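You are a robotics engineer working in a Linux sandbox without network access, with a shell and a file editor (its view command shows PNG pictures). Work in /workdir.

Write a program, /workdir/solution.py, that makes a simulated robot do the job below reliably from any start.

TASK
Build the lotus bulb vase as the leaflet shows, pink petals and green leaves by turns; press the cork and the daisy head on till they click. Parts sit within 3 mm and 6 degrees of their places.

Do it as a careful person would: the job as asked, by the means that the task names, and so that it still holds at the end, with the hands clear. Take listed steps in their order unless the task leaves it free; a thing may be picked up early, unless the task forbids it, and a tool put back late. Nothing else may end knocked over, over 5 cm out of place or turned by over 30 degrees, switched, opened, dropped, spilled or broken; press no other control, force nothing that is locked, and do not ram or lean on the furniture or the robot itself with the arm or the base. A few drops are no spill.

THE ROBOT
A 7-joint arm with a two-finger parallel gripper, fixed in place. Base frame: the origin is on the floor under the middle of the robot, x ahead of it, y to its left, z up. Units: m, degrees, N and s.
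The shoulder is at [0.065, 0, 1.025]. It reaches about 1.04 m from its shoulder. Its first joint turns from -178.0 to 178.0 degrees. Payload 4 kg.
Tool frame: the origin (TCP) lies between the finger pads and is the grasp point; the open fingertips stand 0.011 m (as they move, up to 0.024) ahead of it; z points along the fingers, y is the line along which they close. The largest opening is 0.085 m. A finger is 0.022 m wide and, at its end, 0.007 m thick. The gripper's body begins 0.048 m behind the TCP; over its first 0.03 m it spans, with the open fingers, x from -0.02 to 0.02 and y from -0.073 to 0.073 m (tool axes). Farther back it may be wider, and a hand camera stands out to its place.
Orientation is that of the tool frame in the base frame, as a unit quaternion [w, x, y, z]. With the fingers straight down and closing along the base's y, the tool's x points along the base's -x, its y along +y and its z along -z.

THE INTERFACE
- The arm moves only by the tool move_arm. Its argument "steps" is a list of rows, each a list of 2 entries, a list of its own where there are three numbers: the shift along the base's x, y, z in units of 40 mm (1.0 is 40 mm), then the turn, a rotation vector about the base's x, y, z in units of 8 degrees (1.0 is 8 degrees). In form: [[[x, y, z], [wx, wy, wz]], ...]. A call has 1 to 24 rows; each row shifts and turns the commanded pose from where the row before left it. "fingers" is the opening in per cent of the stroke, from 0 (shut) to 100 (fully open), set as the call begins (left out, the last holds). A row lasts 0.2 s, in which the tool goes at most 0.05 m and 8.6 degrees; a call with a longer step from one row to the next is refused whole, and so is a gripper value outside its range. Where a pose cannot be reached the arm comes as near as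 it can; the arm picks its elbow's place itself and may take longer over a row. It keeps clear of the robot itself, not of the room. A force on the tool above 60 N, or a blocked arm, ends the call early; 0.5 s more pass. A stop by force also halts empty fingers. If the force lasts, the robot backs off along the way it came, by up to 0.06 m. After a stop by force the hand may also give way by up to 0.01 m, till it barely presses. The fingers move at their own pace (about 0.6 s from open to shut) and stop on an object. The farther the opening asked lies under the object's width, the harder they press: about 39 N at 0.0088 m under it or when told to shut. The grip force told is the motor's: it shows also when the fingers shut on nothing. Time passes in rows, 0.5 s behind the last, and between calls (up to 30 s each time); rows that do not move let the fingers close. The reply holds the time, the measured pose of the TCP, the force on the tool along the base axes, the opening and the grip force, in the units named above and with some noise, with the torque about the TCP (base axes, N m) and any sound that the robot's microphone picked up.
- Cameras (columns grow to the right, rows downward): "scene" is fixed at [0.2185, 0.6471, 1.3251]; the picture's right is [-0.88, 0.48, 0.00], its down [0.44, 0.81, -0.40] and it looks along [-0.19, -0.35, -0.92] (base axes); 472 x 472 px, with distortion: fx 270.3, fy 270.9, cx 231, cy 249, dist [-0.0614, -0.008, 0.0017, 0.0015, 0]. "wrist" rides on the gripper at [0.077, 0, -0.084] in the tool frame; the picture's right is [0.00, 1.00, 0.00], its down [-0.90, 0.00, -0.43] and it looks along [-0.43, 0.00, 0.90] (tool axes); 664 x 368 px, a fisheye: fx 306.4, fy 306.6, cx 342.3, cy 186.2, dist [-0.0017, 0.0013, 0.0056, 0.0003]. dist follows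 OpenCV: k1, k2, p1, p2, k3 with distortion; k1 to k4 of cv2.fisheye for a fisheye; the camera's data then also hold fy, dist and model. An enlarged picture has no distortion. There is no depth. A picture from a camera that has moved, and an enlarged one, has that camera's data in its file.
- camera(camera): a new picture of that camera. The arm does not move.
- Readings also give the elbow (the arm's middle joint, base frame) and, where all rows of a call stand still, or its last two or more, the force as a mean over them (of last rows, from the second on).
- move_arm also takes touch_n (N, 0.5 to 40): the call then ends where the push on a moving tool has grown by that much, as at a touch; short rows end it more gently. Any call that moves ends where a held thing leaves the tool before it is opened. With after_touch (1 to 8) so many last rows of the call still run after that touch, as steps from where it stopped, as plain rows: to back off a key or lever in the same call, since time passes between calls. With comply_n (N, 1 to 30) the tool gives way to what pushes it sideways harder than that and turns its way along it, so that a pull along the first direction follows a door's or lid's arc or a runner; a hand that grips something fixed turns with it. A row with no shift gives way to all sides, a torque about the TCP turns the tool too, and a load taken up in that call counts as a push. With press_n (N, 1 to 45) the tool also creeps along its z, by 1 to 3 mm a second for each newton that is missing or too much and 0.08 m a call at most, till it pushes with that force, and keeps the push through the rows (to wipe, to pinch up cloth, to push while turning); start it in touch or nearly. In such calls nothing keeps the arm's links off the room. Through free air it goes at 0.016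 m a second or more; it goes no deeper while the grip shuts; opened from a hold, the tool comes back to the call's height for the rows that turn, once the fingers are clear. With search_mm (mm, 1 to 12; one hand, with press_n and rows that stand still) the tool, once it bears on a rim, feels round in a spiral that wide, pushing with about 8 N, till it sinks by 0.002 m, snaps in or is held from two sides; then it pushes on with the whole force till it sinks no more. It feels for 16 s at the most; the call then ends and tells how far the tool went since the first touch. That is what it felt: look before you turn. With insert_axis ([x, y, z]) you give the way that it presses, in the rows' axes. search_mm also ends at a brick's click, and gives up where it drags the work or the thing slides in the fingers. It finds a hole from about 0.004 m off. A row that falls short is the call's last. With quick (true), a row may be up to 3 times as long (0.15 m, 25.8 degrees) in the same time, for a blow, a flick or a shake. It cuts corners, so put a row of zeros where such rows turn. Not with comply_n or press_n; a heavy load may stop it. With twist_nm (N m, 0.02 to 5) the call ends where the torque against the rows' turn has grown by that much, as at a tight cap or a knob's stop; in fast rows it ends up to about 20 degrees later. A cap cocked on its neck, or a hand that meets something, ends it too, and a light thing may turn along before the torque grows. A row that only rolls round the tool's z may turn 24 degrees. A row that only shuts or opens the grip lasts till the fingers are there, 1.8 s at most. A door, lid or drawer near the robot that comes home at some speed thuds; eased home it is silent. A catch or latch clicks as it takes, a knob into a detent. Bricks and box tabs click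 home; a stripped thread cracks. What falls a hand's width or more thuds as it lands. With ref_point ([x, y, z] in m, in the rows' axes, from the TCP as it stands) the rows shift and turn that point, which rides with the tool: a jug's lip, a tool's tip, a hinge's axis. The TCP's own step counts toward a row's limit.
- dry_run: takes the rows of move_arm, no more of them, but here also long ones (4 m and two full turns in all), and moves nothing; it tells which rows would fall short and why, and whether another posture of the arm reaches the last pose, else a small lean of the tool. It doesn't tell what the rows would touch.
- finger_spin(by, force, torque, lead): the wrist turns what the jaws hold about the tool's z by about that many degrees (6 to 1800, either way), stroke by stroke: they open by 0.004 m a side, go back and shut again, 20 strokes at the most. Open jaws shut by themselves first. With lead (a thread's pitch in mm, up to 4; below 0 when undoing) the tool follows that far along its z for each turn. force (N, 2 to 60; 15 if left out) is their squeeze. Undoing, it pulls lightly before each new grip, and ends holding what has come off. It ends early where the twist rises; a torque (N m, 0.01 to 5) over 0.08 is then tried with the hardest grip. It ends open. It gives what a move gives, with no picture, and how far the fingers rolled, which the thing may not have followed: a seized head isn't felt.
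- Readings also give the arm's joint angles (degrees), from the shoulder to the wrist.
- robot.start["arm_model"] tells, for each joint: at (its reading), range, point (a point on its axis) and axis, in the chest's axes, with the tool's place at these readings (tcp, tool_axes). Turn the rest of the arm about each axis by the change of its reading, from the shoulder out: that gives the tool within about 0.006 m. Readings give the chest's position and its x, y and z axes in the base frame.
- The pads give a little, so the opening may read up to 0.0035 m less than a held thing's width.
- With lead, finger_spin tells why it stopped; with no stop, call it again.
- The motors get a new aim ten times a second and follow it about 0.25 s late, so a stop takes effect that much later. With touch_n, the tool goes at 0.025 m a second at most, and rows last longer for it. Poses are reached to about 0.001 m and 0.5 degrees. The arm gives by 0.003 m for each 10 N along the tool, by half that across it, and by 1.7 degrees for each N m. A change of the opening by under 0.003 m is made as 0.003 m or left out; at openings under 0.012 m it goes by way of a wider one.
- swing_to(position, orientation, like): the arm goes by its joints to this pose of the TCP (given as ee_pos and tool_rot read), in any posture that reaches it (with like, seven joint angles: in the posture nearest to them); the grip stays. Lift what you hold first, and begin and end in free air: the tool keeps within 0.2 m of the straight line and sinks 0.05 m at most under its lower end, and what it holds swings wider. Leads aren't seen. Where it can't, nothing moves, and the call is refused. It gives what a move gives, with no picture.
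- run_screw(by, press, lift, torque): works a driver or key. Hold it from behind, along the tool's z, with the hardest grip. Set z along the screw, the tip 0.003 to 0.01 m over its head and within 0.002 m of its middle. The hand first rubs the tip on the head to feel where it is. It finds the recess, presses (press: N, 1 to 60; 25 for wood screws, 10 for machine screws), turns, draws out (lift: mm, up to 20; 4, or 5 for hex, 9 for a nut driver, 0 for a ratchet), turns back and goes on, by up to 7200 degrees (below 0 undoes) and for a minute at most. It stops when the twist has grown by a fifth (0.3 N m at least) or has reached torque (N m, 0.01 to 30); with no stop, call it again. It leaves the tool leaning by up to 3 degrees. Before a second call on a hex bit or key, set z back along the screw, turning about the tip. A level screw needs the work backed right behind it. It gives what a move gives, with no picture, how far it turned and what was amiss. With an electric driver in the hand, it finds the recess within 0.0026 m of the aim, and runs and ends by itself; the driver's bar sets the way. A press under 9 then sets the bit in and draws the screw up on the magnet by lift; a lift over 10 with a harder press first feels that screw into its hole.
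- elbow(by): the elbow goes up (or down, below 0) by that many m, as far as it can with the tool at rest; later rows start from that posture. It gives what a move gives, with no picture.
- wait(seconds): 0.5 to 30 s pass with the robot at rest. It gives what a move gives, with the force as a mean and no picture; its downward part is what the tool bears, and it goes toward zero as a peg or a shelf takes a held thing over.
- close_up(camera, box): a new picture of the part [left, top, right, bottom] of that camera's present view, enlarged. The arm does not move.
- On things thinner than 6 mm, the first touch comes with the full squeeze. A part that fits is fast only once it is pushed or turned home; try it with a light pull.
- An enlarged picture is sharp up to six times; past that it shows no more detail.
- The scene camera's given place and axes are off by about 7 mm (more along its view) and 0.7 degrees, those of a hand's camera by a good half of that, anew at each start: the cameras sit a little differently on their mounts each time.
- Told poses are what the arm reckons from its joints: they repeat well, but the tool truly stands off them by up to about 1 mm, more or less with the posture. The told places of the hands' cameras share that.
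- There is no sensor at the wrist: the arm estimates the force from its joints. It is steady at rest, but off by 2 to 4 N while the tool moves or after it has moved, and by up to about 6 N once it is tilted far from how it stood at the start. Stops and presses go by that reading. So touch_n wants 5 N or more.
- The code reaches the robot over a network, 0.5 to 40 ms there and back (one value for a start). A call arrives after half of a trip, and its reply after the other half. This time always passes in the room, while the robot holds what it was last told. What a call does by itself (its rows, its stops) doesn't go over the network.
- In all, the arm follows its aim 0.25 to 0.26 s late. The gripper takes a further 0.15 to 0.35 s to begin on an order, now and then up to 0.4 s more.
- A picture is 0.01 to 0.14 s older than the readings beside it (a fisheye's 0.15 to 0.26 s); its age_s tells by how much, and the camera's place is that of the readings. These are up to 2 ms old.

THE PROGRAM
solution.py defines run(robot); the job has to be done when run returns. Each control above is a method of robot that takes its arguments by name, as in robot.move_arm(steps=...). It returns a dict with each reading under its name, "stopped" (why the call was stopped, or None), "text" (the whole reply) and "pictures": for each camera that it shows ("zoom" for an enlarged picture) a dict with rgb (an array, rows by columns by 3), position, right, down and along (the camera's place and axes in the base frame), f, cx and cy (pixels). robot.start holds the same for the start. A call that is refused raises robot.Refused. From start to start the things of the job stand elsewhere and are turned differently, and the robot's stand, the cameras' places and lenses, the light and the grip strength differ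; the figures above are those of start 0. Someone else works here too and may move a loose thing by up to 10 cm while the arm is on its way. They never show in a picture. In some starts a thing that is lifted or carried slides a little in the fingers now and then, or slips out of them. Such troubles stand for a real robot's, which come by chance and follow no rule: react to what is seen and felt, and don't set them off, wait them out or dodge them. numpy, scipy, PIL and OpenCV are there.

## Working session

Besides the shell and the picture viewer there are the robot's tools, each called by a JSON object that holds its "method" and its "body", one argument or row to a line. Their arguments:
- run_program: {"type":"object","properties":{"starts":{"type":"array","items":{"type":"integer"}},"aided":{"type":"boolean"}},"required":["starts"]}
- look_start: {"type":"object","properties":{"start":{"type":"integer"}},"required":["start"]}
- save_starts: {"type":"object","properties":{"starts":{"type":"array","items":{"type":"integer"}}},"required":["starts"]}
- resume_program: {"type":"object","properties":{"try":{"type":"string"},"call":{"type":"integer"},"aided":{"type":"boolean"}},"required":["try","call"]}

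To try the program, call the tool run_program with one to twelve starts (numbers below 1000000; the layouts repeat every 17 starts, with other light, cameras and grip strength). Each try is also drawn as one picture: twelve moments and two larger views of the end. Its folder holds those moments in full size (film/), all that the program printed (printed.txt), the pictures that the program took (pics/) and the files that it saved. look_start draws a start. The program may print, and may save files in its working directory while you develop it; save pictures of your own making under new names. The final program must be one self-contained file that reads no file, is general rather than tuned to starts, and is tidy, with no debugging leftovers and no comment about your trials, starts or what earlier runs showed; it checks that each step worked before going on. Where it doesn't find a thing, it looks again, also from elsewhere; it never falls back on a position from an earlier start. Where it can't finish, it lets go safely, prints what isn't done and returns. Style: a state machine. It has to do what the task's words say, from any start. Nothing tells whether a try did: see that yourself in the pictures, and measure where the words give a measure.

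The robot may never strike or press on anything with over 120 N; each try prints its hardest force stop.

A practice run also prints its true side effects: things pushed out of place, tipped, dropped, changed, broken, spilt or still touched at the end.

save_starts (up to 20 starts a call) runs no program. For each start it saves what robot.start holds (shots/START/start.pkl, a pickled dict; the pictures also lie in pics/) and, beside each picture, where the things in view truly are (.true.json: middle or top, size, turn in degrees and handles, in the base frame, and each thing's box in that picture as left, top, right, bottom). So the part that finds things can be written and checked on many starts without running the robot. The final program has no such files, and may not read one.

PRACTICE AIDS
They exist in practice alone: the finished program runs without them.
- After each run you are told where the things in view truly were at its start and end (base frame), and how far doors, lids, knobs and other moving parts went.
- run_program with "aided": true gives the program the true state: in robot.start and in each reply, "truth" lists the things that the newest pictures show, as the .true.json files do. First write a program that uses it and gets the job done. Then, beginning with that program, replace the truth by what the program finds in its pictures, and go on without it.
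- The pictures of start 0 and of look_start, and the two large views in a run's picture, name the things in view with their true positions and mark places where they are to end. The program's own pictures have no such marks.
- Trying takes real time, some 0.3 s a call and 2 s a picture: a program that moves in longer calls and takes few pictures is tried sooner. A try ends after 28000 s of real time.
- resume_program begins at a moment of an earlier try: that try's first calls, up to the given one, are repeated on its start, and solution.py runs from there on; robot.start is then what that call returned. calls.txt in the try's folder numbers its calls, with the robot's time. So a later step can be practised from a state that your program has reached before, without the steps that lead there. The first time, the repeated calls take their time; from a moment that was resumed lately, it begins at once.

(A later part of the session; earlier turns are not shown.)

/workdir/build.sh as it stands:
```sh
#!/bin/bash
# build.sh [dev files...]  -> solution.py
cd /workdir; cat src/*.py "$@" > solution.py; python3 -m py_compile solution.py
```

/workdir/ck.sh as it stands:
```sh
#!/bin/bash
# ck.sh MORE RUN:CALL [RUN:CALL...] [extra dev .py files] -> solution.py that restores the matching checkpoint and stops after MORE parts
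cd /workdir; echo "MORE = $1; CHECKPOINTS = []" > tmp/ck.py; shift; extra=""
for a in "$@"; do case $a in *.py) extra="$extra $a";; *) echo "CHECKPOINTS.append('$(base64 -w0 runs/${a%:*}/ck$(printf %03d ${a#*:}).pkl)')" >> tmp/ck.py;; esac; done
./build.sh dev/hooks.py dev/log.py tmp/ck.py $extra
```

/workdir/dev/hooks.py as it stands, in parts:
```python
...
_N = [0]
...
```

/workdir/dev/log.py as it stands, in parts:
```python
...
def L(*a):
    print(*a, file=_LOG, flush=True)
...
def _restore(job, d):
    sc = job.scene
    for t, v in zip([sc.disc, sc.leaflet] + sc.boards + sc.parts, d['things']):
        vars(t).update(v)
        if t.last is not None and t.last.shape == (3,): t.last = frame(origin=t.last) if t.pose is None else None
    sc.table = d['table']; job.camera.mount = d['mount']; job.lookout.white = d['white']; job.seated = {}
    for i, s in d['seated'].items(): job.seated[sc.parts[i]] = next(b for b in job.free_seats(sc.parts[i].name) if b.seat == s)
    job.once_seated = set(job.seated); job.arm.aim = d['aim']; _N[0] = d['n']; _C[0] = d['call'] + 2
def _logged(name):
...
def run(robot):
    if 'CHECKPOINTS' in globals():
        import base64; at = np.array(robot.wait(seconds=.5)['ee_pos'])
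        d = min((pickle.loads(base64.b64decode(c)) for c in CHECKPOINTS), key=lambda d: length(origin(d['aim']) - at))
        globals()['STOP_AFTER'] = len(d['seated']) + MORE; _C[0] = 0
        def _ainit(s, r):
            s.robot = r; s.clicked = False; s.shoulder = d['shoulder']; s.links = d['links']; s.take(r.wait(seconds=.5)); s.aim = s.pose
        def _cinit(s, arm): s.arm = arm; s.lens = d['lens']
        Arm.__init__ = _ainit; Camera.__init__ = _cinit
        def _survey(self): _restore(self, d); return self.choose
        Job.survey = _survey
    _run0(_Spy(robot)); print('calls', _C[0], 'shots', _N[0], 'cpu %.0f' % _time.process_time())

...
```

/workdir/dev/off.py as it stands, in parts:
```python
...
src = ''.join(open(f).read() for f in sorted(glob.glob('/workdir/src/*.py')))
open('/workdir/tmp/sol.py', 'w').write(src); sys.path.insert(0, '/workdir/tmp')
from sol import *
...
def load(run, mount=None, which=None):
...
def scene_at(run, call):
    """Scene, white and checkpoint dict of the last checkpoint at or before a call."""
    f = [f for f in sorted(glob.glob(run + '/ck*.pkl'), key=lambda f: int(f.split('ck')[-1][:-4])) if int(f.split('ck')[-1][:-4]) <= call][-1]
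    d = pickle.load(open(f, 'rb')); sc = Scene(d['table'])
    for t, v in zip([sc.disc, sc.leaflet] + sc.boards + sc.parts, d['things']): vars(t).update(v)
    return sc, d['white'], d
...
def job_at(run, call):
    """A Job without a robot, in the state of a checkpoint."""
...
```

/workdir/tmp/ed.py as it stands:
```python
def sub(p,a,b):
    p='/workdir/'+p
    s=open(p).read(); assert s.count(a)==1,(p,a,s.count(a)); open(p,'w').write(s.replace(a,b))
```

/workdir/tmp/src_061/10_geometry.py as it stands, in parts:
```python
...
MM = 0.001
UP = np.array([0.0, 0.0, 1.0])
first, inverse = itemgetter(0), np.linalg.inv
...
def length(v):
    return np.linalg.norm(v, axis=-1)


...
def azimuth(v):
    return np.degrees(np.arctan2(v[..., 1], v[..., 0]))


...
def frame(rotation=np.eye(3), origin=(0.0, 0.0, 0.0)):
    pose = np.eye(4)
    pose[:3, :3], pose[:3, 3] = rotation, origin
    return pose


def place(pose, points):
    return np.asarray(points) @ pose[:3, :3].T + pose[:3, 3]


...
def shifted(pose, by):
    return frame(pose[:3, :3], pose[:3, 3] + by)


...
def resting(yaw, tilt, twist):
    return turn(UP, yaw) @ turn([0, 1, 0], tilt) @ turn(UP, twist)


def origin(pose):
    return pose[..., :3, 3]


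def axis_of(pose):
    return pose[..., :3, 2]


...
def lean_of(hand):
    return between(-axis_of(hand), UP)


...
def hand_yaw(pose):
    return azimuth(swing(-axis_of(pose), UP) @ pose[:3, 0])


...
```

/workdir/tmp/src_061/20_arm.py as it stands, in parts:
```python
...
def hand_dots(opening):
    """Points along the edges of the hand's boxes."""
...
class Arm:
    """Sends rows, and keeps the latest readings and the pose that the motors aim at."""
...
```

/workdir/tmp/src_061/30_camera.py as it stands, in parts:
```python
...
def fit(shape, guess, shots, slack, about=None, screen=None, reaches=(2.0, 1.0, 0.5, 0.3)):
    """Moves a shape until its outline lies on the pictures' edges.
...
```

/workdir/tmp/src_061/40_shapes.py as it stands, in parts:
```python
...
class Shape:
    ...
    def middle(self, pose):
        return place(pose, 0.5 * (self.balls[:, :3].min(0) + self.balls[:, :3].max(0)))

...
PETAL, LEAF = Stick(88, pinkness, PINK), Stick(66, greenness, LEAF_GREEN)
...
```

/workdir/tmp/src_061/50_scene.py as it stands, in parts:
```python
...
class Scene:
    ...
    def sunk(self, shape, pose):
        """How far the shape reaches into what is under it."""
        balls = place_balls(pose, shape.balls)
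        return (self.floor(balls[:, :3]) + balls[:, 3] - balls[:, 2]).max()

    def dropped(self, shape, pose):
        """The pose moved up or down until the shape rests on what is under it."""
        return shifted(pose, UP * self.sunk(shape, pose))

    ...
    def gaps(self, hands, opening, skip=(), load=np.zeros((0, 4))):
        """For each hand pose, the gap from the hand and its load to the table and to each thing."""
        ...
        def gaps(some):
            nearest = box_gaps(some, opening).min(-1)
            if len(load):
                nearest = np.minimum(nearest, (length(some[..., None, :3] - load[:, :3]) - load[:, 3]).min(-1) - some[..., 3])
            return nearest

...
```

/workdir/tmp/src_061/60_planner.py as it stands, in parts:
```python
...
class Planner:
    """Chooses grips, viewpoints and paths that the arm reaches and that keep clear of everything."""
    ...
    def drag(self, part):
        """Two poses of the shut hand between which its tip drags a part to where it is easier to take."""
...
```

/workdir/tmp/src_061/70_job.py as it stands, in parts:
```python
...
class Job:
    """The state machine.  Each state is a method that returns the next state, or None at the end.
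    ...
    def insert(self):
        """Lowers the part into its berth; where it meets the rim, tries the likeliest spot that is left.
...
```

```bash
cd /workdir && python3 story.py 062_start102 | tail -8; ls runs/062_start102/ck*; grep -n "class Stick" -A62 src/40_shapes.py; grep -n "class Board" -A45 src/40_shapes.py; awk '$1>=520 && $1<=620' runs/061_start102/calls.txt | awk '{printf "%s %s %s;", $1,$2,substr($4,1,5)}'
```

```text
petal #259: p15/11>disc
petal #287: p15/17>disc
leaf #317: p10/11>disc
leaf #349: p10/9>disc
leaf #384: p5/4>disc
leaf #419: p5/6>disc
stem #449: p0/0>cork
daisy #479: p10/25>stem
runs/062_start102/ck047.pkl
runs/062_start102/ck071.pkl
runs/062_start102/ck106.pkl
runs/062_start102/ck135.pkl
runs/062_start102/ck196.pkl
runs/062_start102/ck228.pkl
runs/062_start102/ck259.pkl
runs/062_start102/ck287.pkl
runs/062_start102/ck317.pkl
runs/062_start102/ck349.pkl
runs/062_start102/ck384.pkl
runs/062_start102/ck419.pkl
runs/062_start102/ck449.pkl
runs/062_start102/ck479.pkl
runs/062_start102/ck524.pkl
208:class Stick(Shape):
209-    """A petal or leaf: x across its width, y through its thickness, z from its foot to its tip."""
210-    turns = np.array([0, 180])
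211-    rests, patch = [(0, 90, 10), (2.7, 90, 10), (90, 90, 0)], (0, 16, 0.08)
212-
213-    def __init__(self, size, tint, colour, sunk=0):
214-        self.tint = tint
215-        self.above = lru_cache(None)(lambda sunk: Stick(size, tint, colour, sunk))
216-        self.marks = [(colour, MM * np.array(list(product((-5, 0, 5), [0], np.linspace(16, size - 14, 6)))))]
217-        side = ([(9, sunk)] if sunk else [(7.4, 0), (9, 1.6)]) + [(9, size - 32), (7.8, size - 21), (5.5, size - 10.5), (0, size)]
218-        self.corners = np.array([(x, 0, z) for x, z in side + [(-x, z) for x, z in side[-2::-1]]]) * [0.99, 1, 1] * MM
219-        widths, heights = zip(*side)
220-        self.balls = np.array([(share * (np.interp(z, heights, widths) - 1), 0, z, 1)
221-                               for z in np.linspace(1, size - 2, size // 5) for share in (-1, 0, 1)]) * MM
222-
223-    def outline(self, eye):
224-        front = np.array([0, np.sign(eye[1]) * MM, 0])
225-        pieces = []
226-        for a, b in zip(self.corners, np.roll(self.corners, -1, 0)):
227-            outward = unit(np.cross([0, 1, 0], b - a))
228-            face = -front if outward @ (eye - a) > 0 else front
229-            pieces.append(line(a + face, b + face, outward, 0.6 * MM if a[2] == b[2] else 1.5 * MM))
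230-        return joined(pieces)
231-
232-    def allow_corners(self, *heights):
233-        """Adds the grips for a stick that lies on one face, with a corner of the fingertips reaching past the other.
234-
235-        Where there is no room under the stick, the corners are pressed on the floor, which holds less well.
236-        """
237-        deep = [(slant, 5, 1.0) for slant in (-60, -50, -40, -30, -15, 15, 30, 45)]
238-        shallow = [(-40, -1, 7.0), (-25, -1, 3.0), (-12, -1, 3.5), (12, -1, 3.5), (25, -1, 3.0), (40, -1, 7.0)]
239-        for height, (slant, depth, cost), sign in product(heights, deep + shallow, (-1, 1)):
240-            rotation = turn(UP, 90) @ turn([0, 1, 0], sign * (90 + slant)) @ hand_turn(0)
241-            down = np.array([0, -sign * MM, 0])
242-            hand = hand_at(rotation, height * MM * UP + depth * down, fingertip(18 * MM), np.sign(sign * slant) * 11 * MM)
243-            self.add_grip(hand, 18, cost + abs(height - heights[0]) / 20, 7 * down @ rotation * (depth < 0))
244-
245-
246-class Slots(Shape):
247-    """Slots for sticks; each mouth is a pose with its x axis along the slot."""
248-    tint = staticmethod(darkness)
249-
250-    def __init__(self, mouths):
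251-        self.mouths, pieces = mouths, []
252-        for mouth, sign in product(mouths, (-1, 1)):
253-            beside, out = MM * mouth[:3, :2].T
254-            side, end = origin(mouth) + sign * 1.32 * out, origin(mouth) + sign * 9.33 * beside
255-            pieces.append(line(side - 8.5 * beside, side + 8.5 * beside, sign * unit(out), 1.5 * MM))
256-            pieces.append(line(end - 0.6 * out, end + 0.6 * out, sign * unit(beside), 0.39 * MM))
257-        self.edges = joined(pieces)
258-
259-    def outline(self, eye):
260-        return self.edges
261-
262-
263-class Disc(Slots):
264-    """The slotted disc; its origin is the middle of its top face, with a slot on its x axis."""
265-    RADIUS, THICKNESS, HUB, SLOT_RADIUS, SLOT_DEPTH, SLANT = 75 * MM, 20 * MM, 8 * MM, 50 * MM, 14 * MM, 23.0
266-    turns = np.arange(0, 360, 45)
267-
268-    def __init__(self):
269-        super().__init__([yawed(way - 90, self.SLOT_RADIUS * heading(way)) for way in range(0, 360, 45)])
270-        self.solids = [prism(circle(self.RADIUS, 0, 1)[0]), prism(circle(18 * MM, self.HUB, 1)[0])]
274:class Board(Shape):
275-    """A board with its holders, each given as x and y of its middle, its sizes along them, and its top."""
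276-    SIZE, THICKNESS, HOLDER, SLOT_DEPTH = (240, 260), 8, 19, 10
277-
278-    def __init__(self, holders, slots=()):
279-        slabs = [np.array([(x + i * a / 2, y + j * b / 2, top) for i, j in ((-1, -1), (1, -1), (1, 1), (-1, 1))]) * MM
280-                 for x, y, a, b, top in [(0, 0, *self.SIZE, self.THICKNESS)] + holders]
281-        self.solids = [prism(slab) for slab in slabs]
282-        self.edges = joined([piece for slab in slabs for piece in polygon(slab, 4 * MM)])
283-        self.mouths = [yawed(90, MM * np.array(slot)) for slot in slots]
284-
285-    def outline(self, eye):
286-        return self.edges
287-
288-
289-class Leaflet(Shape):
290-    """The leaflet's A-frame; its origin is the middle of the printed face's lower edge, and y points behind."""
291-    WIDTH, DEPTH, HEIGHT, MARGIN = 0.42, 0.193, 0.265, 0.008
292-
293-    def __init__(self):
294-        foot, ridge = np.array([self.WIDTH / 2, 0, 0]), np.array([0, self.DEPTH / 2, self.HEIGHT])
295-        front, back = unit(np.cross(foot, ridge)), unit(np.cross(foot, ridge)) * [1, -1, 1]
296-        planes = np.array([[*front, 0], [*back, -back @ ridge], [1, 0, 0, -foot[0]], [-1, 0, 0, -foot[0]], [*UP, -ridge[2]]])
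297-        self.solids = [planes - [0, 0, 0, self.MARGIN]]
298-        self.edges = joined([line(-foot, foot, -ridge, 5 * MM), line(foot, foot + ridge, foot, 3 * MM),
299-                             line(-foot, ridge - foot, -foot, 3 * MM)])
300-
301-    def outline(self, eye):
302-        return self.edges
303-
304-
305-PITCHES = np.arange(-170, 181, 10)
306-GLOBE = [(30 * np.cos(a), 41.5 + 30 * np.sin(a)) for a in np.radians(np.arange(-55, 41, 0.5))]
307-
308-BULB = Lathe([(11, 0), (12, 1.5), (12, 10), (17, 10), (17, 12), (15, 12), (15, 15.5)] + GLOBE +
309-             [(19, 69), (16.2, 76), (14.4, 83), (13.4, 88), (12.9, 91), (12.9, 108.4), (12.2, 110)],
310-             [(11, 0), (17, 10), (12.2, 110), (9.8, 110)], [(0, 0, 0), (0, 0, 10), (105, 0, 0)],
311-             [(SALMON, core(20, 32, 51)), (BLACK, core(5, 102))], (0, 31, 0.15))
312-BULB.allow(100, 26, [8], [-20, -10, 0, 10, 20])
313-BULB.allow(41.5, 60, [8, 13], PITCHES, cost=0.5)
314-
315-CORK = Lathe([(8, 0), (9.4, 2.5), (9.4, 10), (13.5, 10), (13.5, 20.8), (12.5, 22)],
316-             [(8, 0), (13.5, 10), (12.5, 22), (3.5, 22)], [(0, 0, 0), (67, 0, 0), (90, 0, 0), (180, 0, 0)],
317-             [(TAN, np.r_[core(6, 4), core(10, 13, 19)])], (0, 12, 0.4))
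318-CORK.allow(16, 27, [3, 4.5], PITCHES)
319-CORK.allow(15, 27, [3], [-150, -140, -130, -50, -40, 40, 50, 130, 140, 150], asides=(-6, 6))
520 919.2 wait;521 919.2 close;522 924.7 move_;523 927.5 move_;524 928.5 wait;525 928.5 close;526 932.5 move_;527 933.5 wait;528 933.5 close;529 936.0 move_;530 939.0 move_;531 940.0 wait;532 940.0 close;533 941.6 move_;534 943.1 move_;535 945.3 move_;536 947.4 move_;537 949.7 move_;538 952.0 move_;539 952.9 move_;540 954.6 move_;541 956.5 move_;542 962.4 move_;543 966.0 move_;544 967.1 move_;545 967.1 close;546 968.2 move_;547 968.2 close;548 968.3 close;549 970.7 move_;550 973.0 move_;551 975.1 move_;552 977.2 move_;553 979.5 move_;554 981.6 move_;555 983.8 move_;556 985.9 move_;557 990.2 move_;558 991.5 move_;559 992.6 move_;560 993.7 move_;561 995.2 move_;562 995.2 close;563 995.3 close;564 1002.0 move_;565 1003.7 move_;566 1009.1 move_;567 1011.8 move_;568 1014.0 move_;569 1014.9 move_;570 1020.2 move_;571 1021.3 move_;572 1022.6 move_;573 1024.2 move_;574 1025.7 move_;575 1027.4 move_;576 1030.2 move_;577 1031.2 wait;578 1031.2 close;579 1035.5 move_;580 1036.5 wait;581 1036.5 close;582 1042.0 move_;583 1044.1 move_;584 1045.2 wait;585 1045.2 close;586 1047.6 move_;587 1048.6 wait;588 1048.6 close;589 1054.1 move_;590 1056.8 move_;591 1058.0 elbow;592 1059.0 wait;593 1059.0 close;594 1063.0 move_;595 1064.0 wait;596 1064.0 close;597 1071.6 move_;598 1073.6 move_;599 1075.6 move_;600 1076.5 move_;601 1081.8 move_;602 1082.9 move_;603 1084.2 move_;604 1085.5 move_;605 1087.3 move_;606 1089.0 move_;607 1091.8 move_;608 1092.8 wait;609 1092.8 close;610 1097.3 move_;611 1098.3 wait;612 1098.3 close;613 1103.8 move_;614 1105.1 move_;615 1106.1 wait;616 1106.1 close;617 1108.5 move_;618 1109.5 wait;619 1109.6 close;620 1115.0 move_;
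```

```bash
cd /workdir && cat > tmp/t2.py <<'EOF'
import sys; sys.path.insert(0,'/workdir/dev')
from off import *
job = job_at('/workdir/runs/062_start102', 449); sc=job.scene; pl=job.planner
for p,b in job.seated.items(): print(p.name,b.seat,np.round(p.shape.middle(p.pose)*1000))
leaf = min([p for p in job.seated if p.name=='leaf'], key=lambda p: length(p.shape.middle(p.pose)-[.466,.468,.797]))
del job.seated[leaf]
print('board', origin(sc.boards[0].pose), azimuth(sc.boards[0].pose[:3,0]), sc.table)
for yaw in (139,-41):
  pose = frame(resting(yaw,90,90),[.297,.584,.769]) @ frame(origin=-LEAF.middle(frame()))
  print('axis', axis_of(pose), 'in board', place(inverse(sc.boards[0].pose), LEAF.middle(pose))*1000, 'sunk', sc.sunk(LEAF,pose)*1000)
  leaf.pose = sc.dropped(LEAF,pose) if sc.sunk(LEAF,pose)<.003 else pose
  a,b = pl.drag(leaf)
  print('start',origin(a)*1000,'lean',lean_of(a),'z axis',axis_of(a),'end',origin(b)*1000, 'gaps', sc.gaps(a[None],0,(leaf,))*1000, sc.gaps(shifted(a,-.0025*UP)[None],0,(leaf,))*1000)
  d = place(a,hand_dots(0)); low=d[d[:,2]<d[:,2].min()+1e-4]; print('low', place(inverse(leaf.pose),low)*1000)
EOF
python3 tmp/t2.py; grep -n "PETAL_BOARD =" -A3 src/40_shapes.py; grep -h -A6 "^DRAG \(leaf\|petal\)" runs/0[3-5]*/log.txt | cut -c1-170 | head -70
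```

```text
large ring 0 [406. 462. 785.]
bulb 0 [407. 462. 833.]
small ring 0 [407. 463. 859.]
cork 0 [407. 462. 889.]
petal 1 [359. 502. 806.]
petal 3 [455. 422. 806.]
petal 2 [367. 414. 807.]
petal 0 [447. 510. 806.]
leaf 1 [349. 456. 796.]
leaf 2 [413. 405. 796.]
leaf 3 [465. 468. 796.]
leaf 0 [402. 520. 796.]
board [0.19 0.57 0.76] 137.93614249555242 0.7598152438438592
axis [-0.75  0.66  0.  ] in board [-75.57 -82.96   9.2 ] sunk -0.19875886001141652
start [297.   584.   793.91] lean 0.0 z axis [ 0.  0. -1.] end [374.27 563.29 793.91] gaps [[ 9.99 20.   20.    2.   20.   20.   20.   20.   20.   20.   20.   20.   20.   20.   20.   20.   20.   20.  ]] [[ 7.49 20.   20.   -0.5  20.   20.   20.   20.   20.   20.   20.   20.   20.   20.   20.   20.   20.   20.  ]]
low [[  8.3    1.    25.28]
 [  3.71   1.    20.  ]
 [  2.77   1.    30.09]
 [ -1.83   1.    24.81]
 [ -2.77   1.    34.91]
 [ -7.36   1.    29.62]
 [ -8.3    1.    39.72]
 [-12.89   1.    34.43]
 [ 12.89   1.    30.57]
 [  8.3    1.    25.28]
 [  7.36   1.    35.38]
 [  2.77   1.    30.09]
 [  1.83   1.    40.19]
 [ -2.77   1.    34.91]
 [ -3.71   1.    45.  ]
 [ -8.3    1.    39.72]]
axis [ 0.75 -0.66  0.  ] in board [-75.57 -82.96   9.2 ] sunk -0.19875886001141652
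start [297.   584.   793.91] lean 0.0 z axis [ 0.  0. -1.] end [332.36 548.64 793.91] gaps [[ 9.99 20.   20.    2.   20.   20.   20.   20.   20.   20.   20.   20.   20.   20.   20.   20.   20.   20.  ]] [[ 7.49 20.   20.   -0.5  20.   20.   20.   20.   20.   20.   20.   20.   20.   20.   20.   20.   20.   20.  ]]
low [[ 2.1   1.   43.3 ]
 [ 8.97  1.   41.96]
 [ 0.7   1.   36.1 ]
 [ 7.57  1.   34.76]
 [-0.7   1.   28.9 ]
 [ 6.17  1.   27.57]
 [-2.1   1.   21.7 ]
 [ 4.77  1.   20.37]
 [-4.77  1.   44.63]
 [ 2.1   1.   43.3 ]
 [-6.17  1.   37.43]
 [ 0.7   1.   36.1 ]
 [-7.57  1.   30.24]
 [-0.7   1.   28.9 ]
 [-8.97  1.   23.04]
 [-2.1   1.   21.7 ]]
345:PETAL_BOARD = Board([(0, 0, 200, 130, 18)], product((-75, -25, 25, 75), (-40, 40), [18]))
346-TRIMMINGS_BOARD = Board([(0, 70, 220, 70, 20)] + [(x, -45, 6, 60, 15) for x in (-76.7, -53.3, -4.2, 14.2)])
DRAG petal #216 cpu 65
     #217 3 {'fingers': 0.0} z922.9 F [1.9, -0.2, 0.3] w0.0 31.5 |  | 
     #220 15 {'touch_n': 5} z803.7 F [1.6, -0.7, 1.9] w0.0 28.4 | stopped in row 15: the force on the tool changed by as much as was asked | 
     #222 24 {'touch_n': 12} z803.5 F [-1.6, 0.8, 3.2] w0.0 28.5 |  | 
     #223 3 {'touch_n': 12} z802.7 F [1.1, -1.6, 2.8] w0.0 31.2 |  | 
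STAND_BACK petal #224 cpu 71
LOCATE petal #227 cpu 71
--
DRAG leaf #429 cpu 113
     #430 3 {'fingers': 0.0} z934.5 F [2.3, -0.6, 0.2] w0.0 31.5 |  | 
     #434 16 {'touch_n': 5} z804.6 F [1.3, -1.1, 1.6] w0.0 31.2 | stopped in row 16: the force on the tool changed by as much as was asked | 
     #436 17 {'touch_n': 12} z801.2 F [-0.2, -1.3, 0.9] w0.0 31.8 |  | 
STAND_BACK leaf #437 cpu 116
LOCATE leaf #440 cpu 116
   study leaf True 0.92/0.60 [316.6 647.8 774.4] axis az 95 tilt 101.2 x tilt 78.6 sunk 1.3 from [327. 655. 779.] shots [92, 93, 94] cpu 120
```

```bash
cd /workdir && cat > tmp/mk.py <<'EOF'
import sys; sys.path.insert(0,'/workdir/dev')
from off import *
import os
d = pickle.load(open('/workdir/runs/062_start102/ck449.pkl','rb'))
sc,_,_ = scene_at('/workdir/runs/062_start102',449)
i = min([k for k,p in enumerate(sc.parts) if p.name=='leaf'], key=lambda k: length(LEAF.middle(sc.parts[k].pose)-[.466,.468,.797]))
del d['seated'][i]
d['things'][4+i].update(pose=None, last=frame(resting(139,90,90),[.297,.584,.769]) @ frame(origin=-LEAF.middle(frame())))
d['aim']=None; d['call']=563
pickle.dump(d,open('/workdir/runs/061_start102/ck563.pkl','wb'))
EOF
python3 tmp/mk.py && python3 - <<'EOF'
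import sys; sys.path.insert(0,'/workdir/tmp')
from ed import sub
sub('dev/log.py', "job.arm.aim = d['aim']; _N[0]", "job.arm.aim = job.arm.pose if d['aim'] is None else d['aim']; _N[0]")
sub('dev/log.py', "key=lambda d: length(origin(d['aim']) - at))", "key=lambda d: 0 if d['aim'] is None else length(origin(d['aim']) - at))")
EOF
cat > tmp/dbg.py <<'EOF'

Job.PATIENCE = 7
_drag0 = Planner.drag
def _drag(s, part):
    a, b = _drag0(s, part); L('   dragplan', np.round(origin(a) * 1000, 1), 'axis', np.round(axis_of(a), 2), 'yaw %.0f' % hand_yaw(a), '->', np.round(origin(b) * 1000, 1)); return a, b
Planner.drag = _drag
_send0 = Arm.send
def _send(s, rows, **k):
    _send0(s, rows, **k)
    if s.opening < .002: L('        pos', np.round(origin(s.pose) * 1000, 1), s.force)
Arm.send = _send
EOF
./ck.sh 1 061_start102:563 tmp/dbg.py
```

```text
(no output)
```

{"method": "resume_program", "body": {
  "try": "061_start102",
  "call": 563
}}

```text
start 102: the program ran to its end; ended at 1159 s after 81 calls; force stops 0; side effects: none; picture: runs/063_start102/film.png
truly, at the start (base frame, m): slotted lotus disc middle [0.407, 0.462, 0.774], turned 140.0 degrees; pink craft stick petal middle [0.111, 0.598, 0.812], turned 48.0 degrees; green craft stick leaf middle [0.184, 0.532, 0.801], turned 48.0 degrees; pink craft stick petal middle [0.202, 0.624, 0.812], turned 48.0 degrees; green craft stick leaf middle [0.147, 0.566, 0.801], turned 48.0 degrees; pink craft stick petal middle [0.222, 0.498, 0.812], turned 48.0 degrees; green craft stick leaf middle [0.163, 0.659, 0.801], turned 48.0 degrees; pink craft stick petal middle [0.276, 0.557, 0.812], turned 48.0 degrees; green craft stick leaf middle [0.237, 0.592, 0.801], turned 48.0 degrees; large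 pearl ring middle [0.46, 0.269, 0.779], turned -45.0 degrees; dabbed bulb middle [0.566, 0.405, 0.823], turned 107.0 degrees; small pearl ring middle [0.509, 0.219, 0.778], turned -45.0 degrees; flower stem middle [0.597, 0.301, 0.807], turned -45.0 degrees; cork middle [0.663, 0.171, 0.772], turned 66.0 degrees; daisy head middle [0.435, 0.157, 0.775], turned 100.0 degrees; trimmings board middle [0.537, 0.255, 0.77], turned -45.0 degrees
truly, at the end (base frame, m): slotted lotus disc middle [0.407, 0.462, 0.774], turned 140.0 degrees; pink craft stick petal middle [0.448, 0.51, 0.807], turned -40.0 degrees; green craft stick leaf middle [0.349, 0.456, 0.797], turned 95.0 degrees; pink craft stick petal middle [0.456, 0.422, 0.807], turned 50.0 degrees; green craft stick leaf middle [0.297, 0.584, 0.769], turned -131.0 degrees; pink craft stick petal middle [0.359, 0.503, 0.807], turned 50.0 degrees; green craft stick leaf middle [0.402, 0.52, 0.797], turned -175.0 degrees; pink craft stick petal middle [0.366, 0.413, 0.808], turned -40.0 degrees; green craft stick leaf middle [0.412, 0.404, 0.797], turned 5.0 degrees; dabbed bulb middle [0.407, 0.462, 0.833], turned 125.0 degrees; small pearl ring middle [0.407, 0.462, 0.858], turned -19.0 degrees; flower stem middle [0.597, 0.301, 0.807], turned -45.0 degrees; cork middle [0.407, 0.462, 0.889], turned -91.0 degrees; daisy head middle [0.435, 0.157, 0.775], turned 100.0 degrees; trimmings board middle [0.537, 0.255, 0.77], turned -45.0 degrees; petal board middle [0.192, 0.578, 0.769], turned -42.0 degrees
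576 Setback: there is no way to move the leaf
608 Setback: there is no way to move the leaf
641 Setback: there is no way to move the leaf
Not done: leaf, stem, daisy.
calls 644 shots 107 cpu 31
```

```bash
cd /workdir && cut -c1-190 runs/063_start102/log.txt | head -60
```

```text
CHOOSE  #565 cpu 2
LOCATE leaf #565 cpu 2
   study leaf True 1.14/0.71 [297.1 583.5 768.1] axis az 139 tilt 90.6 x tilt 98.4 sunk 1.9 from [297. 584. 769.] shots [91, 92, 93] cpu 6
CHOOSE leaf #576 cpu 6
APPROACH leaf #576 cpu 6
RECOVER leaf #576 cpu 7 there is no way to move the leaf
DRAG leaf #576 cpu 7
   dragplan [297.1 583.5 793.2] axis [ 0.  0. -1.] yaw 60 -> [377.1 583.5 793.2]
     #577 3 {'fingers': 0.0} z915.9 F [1.8, -0.7, -0.4] w0.0 41.6 |  | 
        pos [328.7 528.2 915.9] [ 1.8 -0.7 -0.4]
        pos [297.3 583.3 808.7] [ 3.  -1.9  1.5]
     #579 15 {'touch_n': 5} z801.9 F [1.7, -2.8, 3.4] w0.0 41.3 | stopped in row 8: the force on the tool changed by as much as was asked | 
        pos [297.3 583.3 801.9] [ 1.7 -2.8  3.4]
        pos [297.3 583.4 801.9] [ 1.5 -3.3  5.5]
     #581 24 {'touch_n': 12} z799.8 F [0.9, -2.8, 1.2] w0.0 41.5 |  | 
        pos [369.4 583.2 799.8] [ 0.9 -2.8  1.2]
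     #582 3 {'touch_n': 12} z798.9 F [1.7, -2.0, 0.6] w0.0 41.2 |  | 
        pos [378.4 583.1 798.9] [ 1.7 -2.   0.6]
        pos [378.8 583.3 814.1] [ 1.9 -1.3  0.2]
STAND_BACK leaf #583 cpu 11
LOCATE leaf #586 cpu 11
   study leaf False 0.72/0.25 [309.9 574.4 778.9] axis az 121 tilt 15.1 x tilt 92.4 sunk 20.6 from [378. 583. 768.] shots [94, 95, 96] cpu 15
   study leaf True 1.02/0.78 [296.9 583.9 767.8] axis az 139 tilt 91.0 x tilt 92.9 sunk 1.6 from [297. 584. 769.] shots [98, 99, 100] cpu 19
CHOOSE leaf #608 cpu 19
APPROACH leaf #608 cpu 19
RECOVER leaf #608 cpu 21 there is no way to move the leaf
DRAG leaf #608 cpu 21
   dragplan [296.9 583.9 793.9] axis [ 0.  0. -1.] yaw 90 -> [374.2 563.2 793.9]
     #609 3 {'fingers': 0.0} z919.7 F [0.8, -2.8, 1.8] w0.0 41.8 |  | 
        pos [295.8 535.  919.7] [ 0.8 -2.8  1.8]
        pos [297.1 573.2 919.7] [ 1.3 -2.4  1.7]
        pos [296.8 584.5 808.9] [-1.  -2.5  0.7]
     #613 14 {'touch_n': 5} z801.7 F [1.6, -1.7, 1.7] w0.0 41.7 | stopped in row 8: the force on the tool changed by as much as was asked | 
        pos [296.7 584.8 801.7] [ 1.6 -1.7  1.7]
        pos [296.7 585.  801.6] [ 1.3 -2.3  4.7]
     #615 24 {'touch_n': 12} z799.6 F [1.1, -0.7, 3.0] w0.0 42.1 |  | 
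        pos [366.4 565.4 799.6] [ 1.1 -0.7  3. ]
     #616 3 {'touch_n': 12} z798.9 F [0.6, -1.5, 1.2] w0.0 41.9 |  | 
        pos [375.1 562.7 798.9] [ 0.6 -1.5  1.2]
        pos [376.4 562.1 814. ] [ 1.7 -1.7  0.1]
STAND_BACK leaf #617 cpu 26
LOCATE leaf #620 cpu 26
   study leaf True 0.98/0.79 [296.7 583.5 767.9] axis az 139 tilt 91.0 x tilt 96.0 sunk 1.8 from [375. 563. 769.] shots [101, 102, 103] cpu 27
   study leaf True 1.04/0.73 [296.9 583.7 768.5] axis az 139 tilt 90.2 x tilt 97.0 sunk 1.3 from [297. 584. 768.] shots [104, 105, 106] cpu 29
CHOOSE leaf #641 cpu 29
APPROACH leaf #641 cpu 29
RECOVER leaf #641 cpu 31 there is no way to move the leaf
GIVE_UP leaf #641 cpu 31
LEAVE leaf #641 cpu 31
```

```bash
cd /workdir; ls shots | tr '\n' ' '; python3 - <<'EOF'
import json,glob,pickle
T={}
for f in glob.glob('/workdir/shots/*/pics/*.true.json')+glob.glob('/workdir/shots/*/*.true.json'):
    n=int(f.split('/')[3])%17
    d=json.load(open(f)); d=d if isinstance(d,list) else d.get('things',d)
    for t in d:
        if 'board' in t['name']: T[(n,t['name'])]=t
print(len(T)); print(next(iter(T.values())))
print(sorted(T))
pickle.dump(T,open('/workdir/tmp/boards.pkl','wb'))
EOF
```

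```text
0 1 10 11 12 13 14 15 16 17 18 19 2 3 34 35 36 4 5 54 6 7 8 9 18
{'name': 'petal board', 'centre': [0.351, 0.447, 0.769], 'size': [0.24, 0.26, 0.018], 'yaw': -49.0, 'tilt': 0, 'foot_top_z': [0.76, 0.778], 'box': [105, 166, 188, 207]}
[(0, 'petal board'), (0, 'trimmings board'), (1, 'petal board'), (1, 'trimmings board'), (2, 'petal board'), (3, 'petal board'), (3, 'trimmings board'), (6, 'trimmings board'), (7, 'petal board'), (8, 'petal board'), (9, 'trimmings board'), (10, 'trimmings board'), (11, 'petal board'), (12, 'petal board'), (13, 'petal board'), (14, 'petal board'), (15, 'trimmings board'), (16, 'trimmings board')]
```

```bash
cd /workdir && cat > tmp/t3.py <<'EOF'
import sys; sys.path.insert(0,'/workdir/dev')
from off import *
T=pickle.load(open('/workdir/tmp/boards.pkl','rb'))
T[(0,'petal board')]=dict(centre=[.192,.578],yaw=-42); T[(6,'petal board')]=dict(centre=[.276,.469],yaw=-35)
T[(7,'trimmings board')]=dict(centre=[.714,.149],yaw=-45);T[(8,'trimmings board')]=dict(centre=[.567,.214],yaw=-45);T[(9,'petal board')]=dict(centre=[.151,.502],yaw=-38);T[(10,'petal board')]=dict(centre=[.213,.548],yaw=-37)
T[(2,'trimmings board')]=dict(centre=[.609,.241],yaw=-49)
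def err(pose,t):
    return '%5.1f mm %4.1f' % (1000*length(origin(pose)[:2]-t['centre'][:2]), (azimuth(pose[:3,0])-t['yaw']+45)%90-45)
for run in sorted(glob.glob('/workdir/runs/062_*')+glob.glob('/workdir/runs/05[67]_*')):
    n=int(run.split('start')[1])%17
    sc,white,d=scene_at(run,60)
    S=load(run,d['mount'],which=set(range(1,17)))
    zs=[S[k] for k in sorted(S) if not S[k].fisheye and k<=d['n']][-6:]
    line=run[-12:]+' '
    for b,shots in zip(sc.boards,(zs[:2],zs[2:])):
        t=T.get((n,b.name))
        if t is None: line+=' | '+' '*50; continue
        p,s=fit(b.shape,b.pose,shots,(5,5,0.1,0.01,0.01,2),reaches=(8,4,2,1))
        best=max((fit(b.shape,shifted(b.pose,[x*MM,y*MM,0]),shots,(5,5,0.1,0.01,0.01,2),reaches=(6,4,2,1,0.5))[::-1] for x,y in product((-8,0,8),repeat=2)),key=first)
        line+=' | %s -> %s (%.2f) -> %s (%.2f)'%(err(b.pose,t),err(p,t),s,err(best[1],t),best[0])
    print(line,flush=True)
EOF
time python3 tmp/t3.py
```

```text
/056_start76  |   0.5 mm -0.5 ->   0.5 mm -0.5 (0.86) ->   0.5 mm -0.5 (0.87) |   0.1 mm -0.5 ->   0.4 mm -0.3 (0.70) ->   0.4 mm -0.3 (0.69)
/056_start77  |   0.9 mm -0.0 ->   0.6 mm -0.0 (0.91) ->   0.6 mm -0.0 (0.91) |   0.9 mm -0.1 ->   0.3 mm -0.2 (0.71) ->   0.4 mm -0.2 (0.72)
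/056_start78  |   1.8 mm -0.4 ->   0.7 mm -0.4 (0.94) ->   0.7 mm -0.4 (0.94) |   1.6 mm -0.0 ->   0.6 mm  0.0 (0.80) ->   0.5 mm  0.0 (0.80)
/056_start79  |   2.1 mm  0.2 ->   1.3 mm  0.3 (0.86) ->   1.3 mm  0.3 (0.86) |                                                   
/056_start80  |   1.0 mm -0.3 ->   0.6 mm -0.2 (0.90) ->   0.6 mm -0.2 (0.90) |                                                   
/056_start81  |   1.5 mm -0.2 ->   0.7 mm -0.3 (0.90) ->   0.7 mm -0.3 (0.90) |                                                   
/056_start82  |   1.6 mm -0.4 ->   1.6 mm -0.4 (0.84) ->   1.6 mm -0.4 (0.84) |                                                   
/056_start83  |                                                    |   0.8 mm  0.4 ->   0.2 mm  0.4 (0.87) ->   0.2 mm  0.4 (0.85)
/056_start84  |                                                    |   2.0 mm  0.1 ->   1.0 mm  0.1 (0.76) ->   1.0 mm  0.1 (0.77)
/056_start85  |   1.9 mm -0.1 ->   0.4 mm -0.1 (0.88) ->   0.4 mm -0.1 (0.89) |   0.9 mm -0.1 ->   0.5 mm  0.0 (0.67) ->   0.4 mm  0.1 (0.66)
/056_start86  |   0.4 mm  0.2 ->   0.7 mm  0.2 (0.91) ->   0.7 mm  0.2 (0.92) |   0.3 mm  0.2 ->   1.1 mm  0.2 (0.82) ->   1.1 mm  0.2 (0.82)
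/056_start88  |   1.7 mm -0.2 ->   0.4 mm -0.2 (0.87) ->   0.4 mm -0.2 (0.88) |   1.4 mm  0.2 ->   0.7 mm  0.3 (0.77) ->   0.7 mm  0.2 (0.77)
057_start100  |                                                    |   1.5 mm  0.3 ->   1.4 mm  0.4 (0.83) ->   1.4 mm  0.4 (0.82)
/057_start89  |                                                    |                                                   
/057_start90  |                                                    |                                                   
/057_start91  |   2.2 mm  0.3 ->   0.7 mm  0.3 (0.94) ->   0.8 mm  0.2 (0.93) |   1.7 mm -0.4 ->   0.6 mm -0.4 (0.80) ->   0.5 mm -0.4 (0.80)
/057_start92  |   1.3 mm  0.1 ->   1.1 mm  0.2 (0.76) ->   1.1 mm  0.2 (0.77) |   2.0 mm  0.1 ->   1.0 mm  0.1 (0.70) ->   1.0 mm  0.1 (0.70)
/057_start93  |   1.0 mm -0.3 ->   0.7 mm -0.3 (0.93) ->   0.7 mm -0.3 (0.93) |   0.7 mm -0.3 ->   0.4 mm -0.2 (0.82) ->   0.4 mm -0.2 (0.82)
/057_start94  |   1.8 mm  0.1 ->   1.8 mm  0.1 (0.52) ->   1.9 mm  0.1 (0.54) |   2.2 mm  0.0 ->   0.7 mm -0.0 (0.77) ->   0.7 mm -0.0 (0.76)
/057_start95  |   1.7 mm -0.4 ->   1.0 mm -0.4 (0.94) ->   1.0 mm -0.4 (0.94) |   1.3 mm  0.0 ->   0.5 mm  0.0 (0.77) ->   0.5 mm  0.0 (0.77)
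/057_start96  |   1.3 mm  0.3 ->   0.5 mm  0.4 (0.90) ->   0.5 mm  0.4 (0.90) |                                                   
/057_start97  |   1.3 mm -0.5 ->   0.3 mm -0.4 (0.75) ->   0.4 mm -0.4 (0.76) |                                                   
/057_start98  |   0.8 mm -0.3 ->   0.3 mm -0.3 (0.91) ->   0.3 mm -0.3 (0.91) |                                                   
/057_start99  |   0.9 mm -0.4 ->   0.5 mm -0.4 (0.85) ->   0.5 mm -0.4 (0.80) |                                                   
062_start102  |   8.3 mm -0.1 ->   4.0 mm  0.0 (0.48) ->   0.8 mm  0.0 (0.87) |   1.0 mm  0.1 ->   0.2 mm  0.1 (0.78) ->   0.2 mm  0.1 (0.77)
062_start108  |   2.4 mm  0.3 ->   0.9 mm  0.2 (0.84) ->   0.9 mm  0.2 (0.83) |   2.1 mm -0.4 ->   1.0 mm -0.5 (0.74) ->   1.0 mm -0.5 (0.74)
real	0m29.610s
user	0m25.548s
sys	0m1.569s
```

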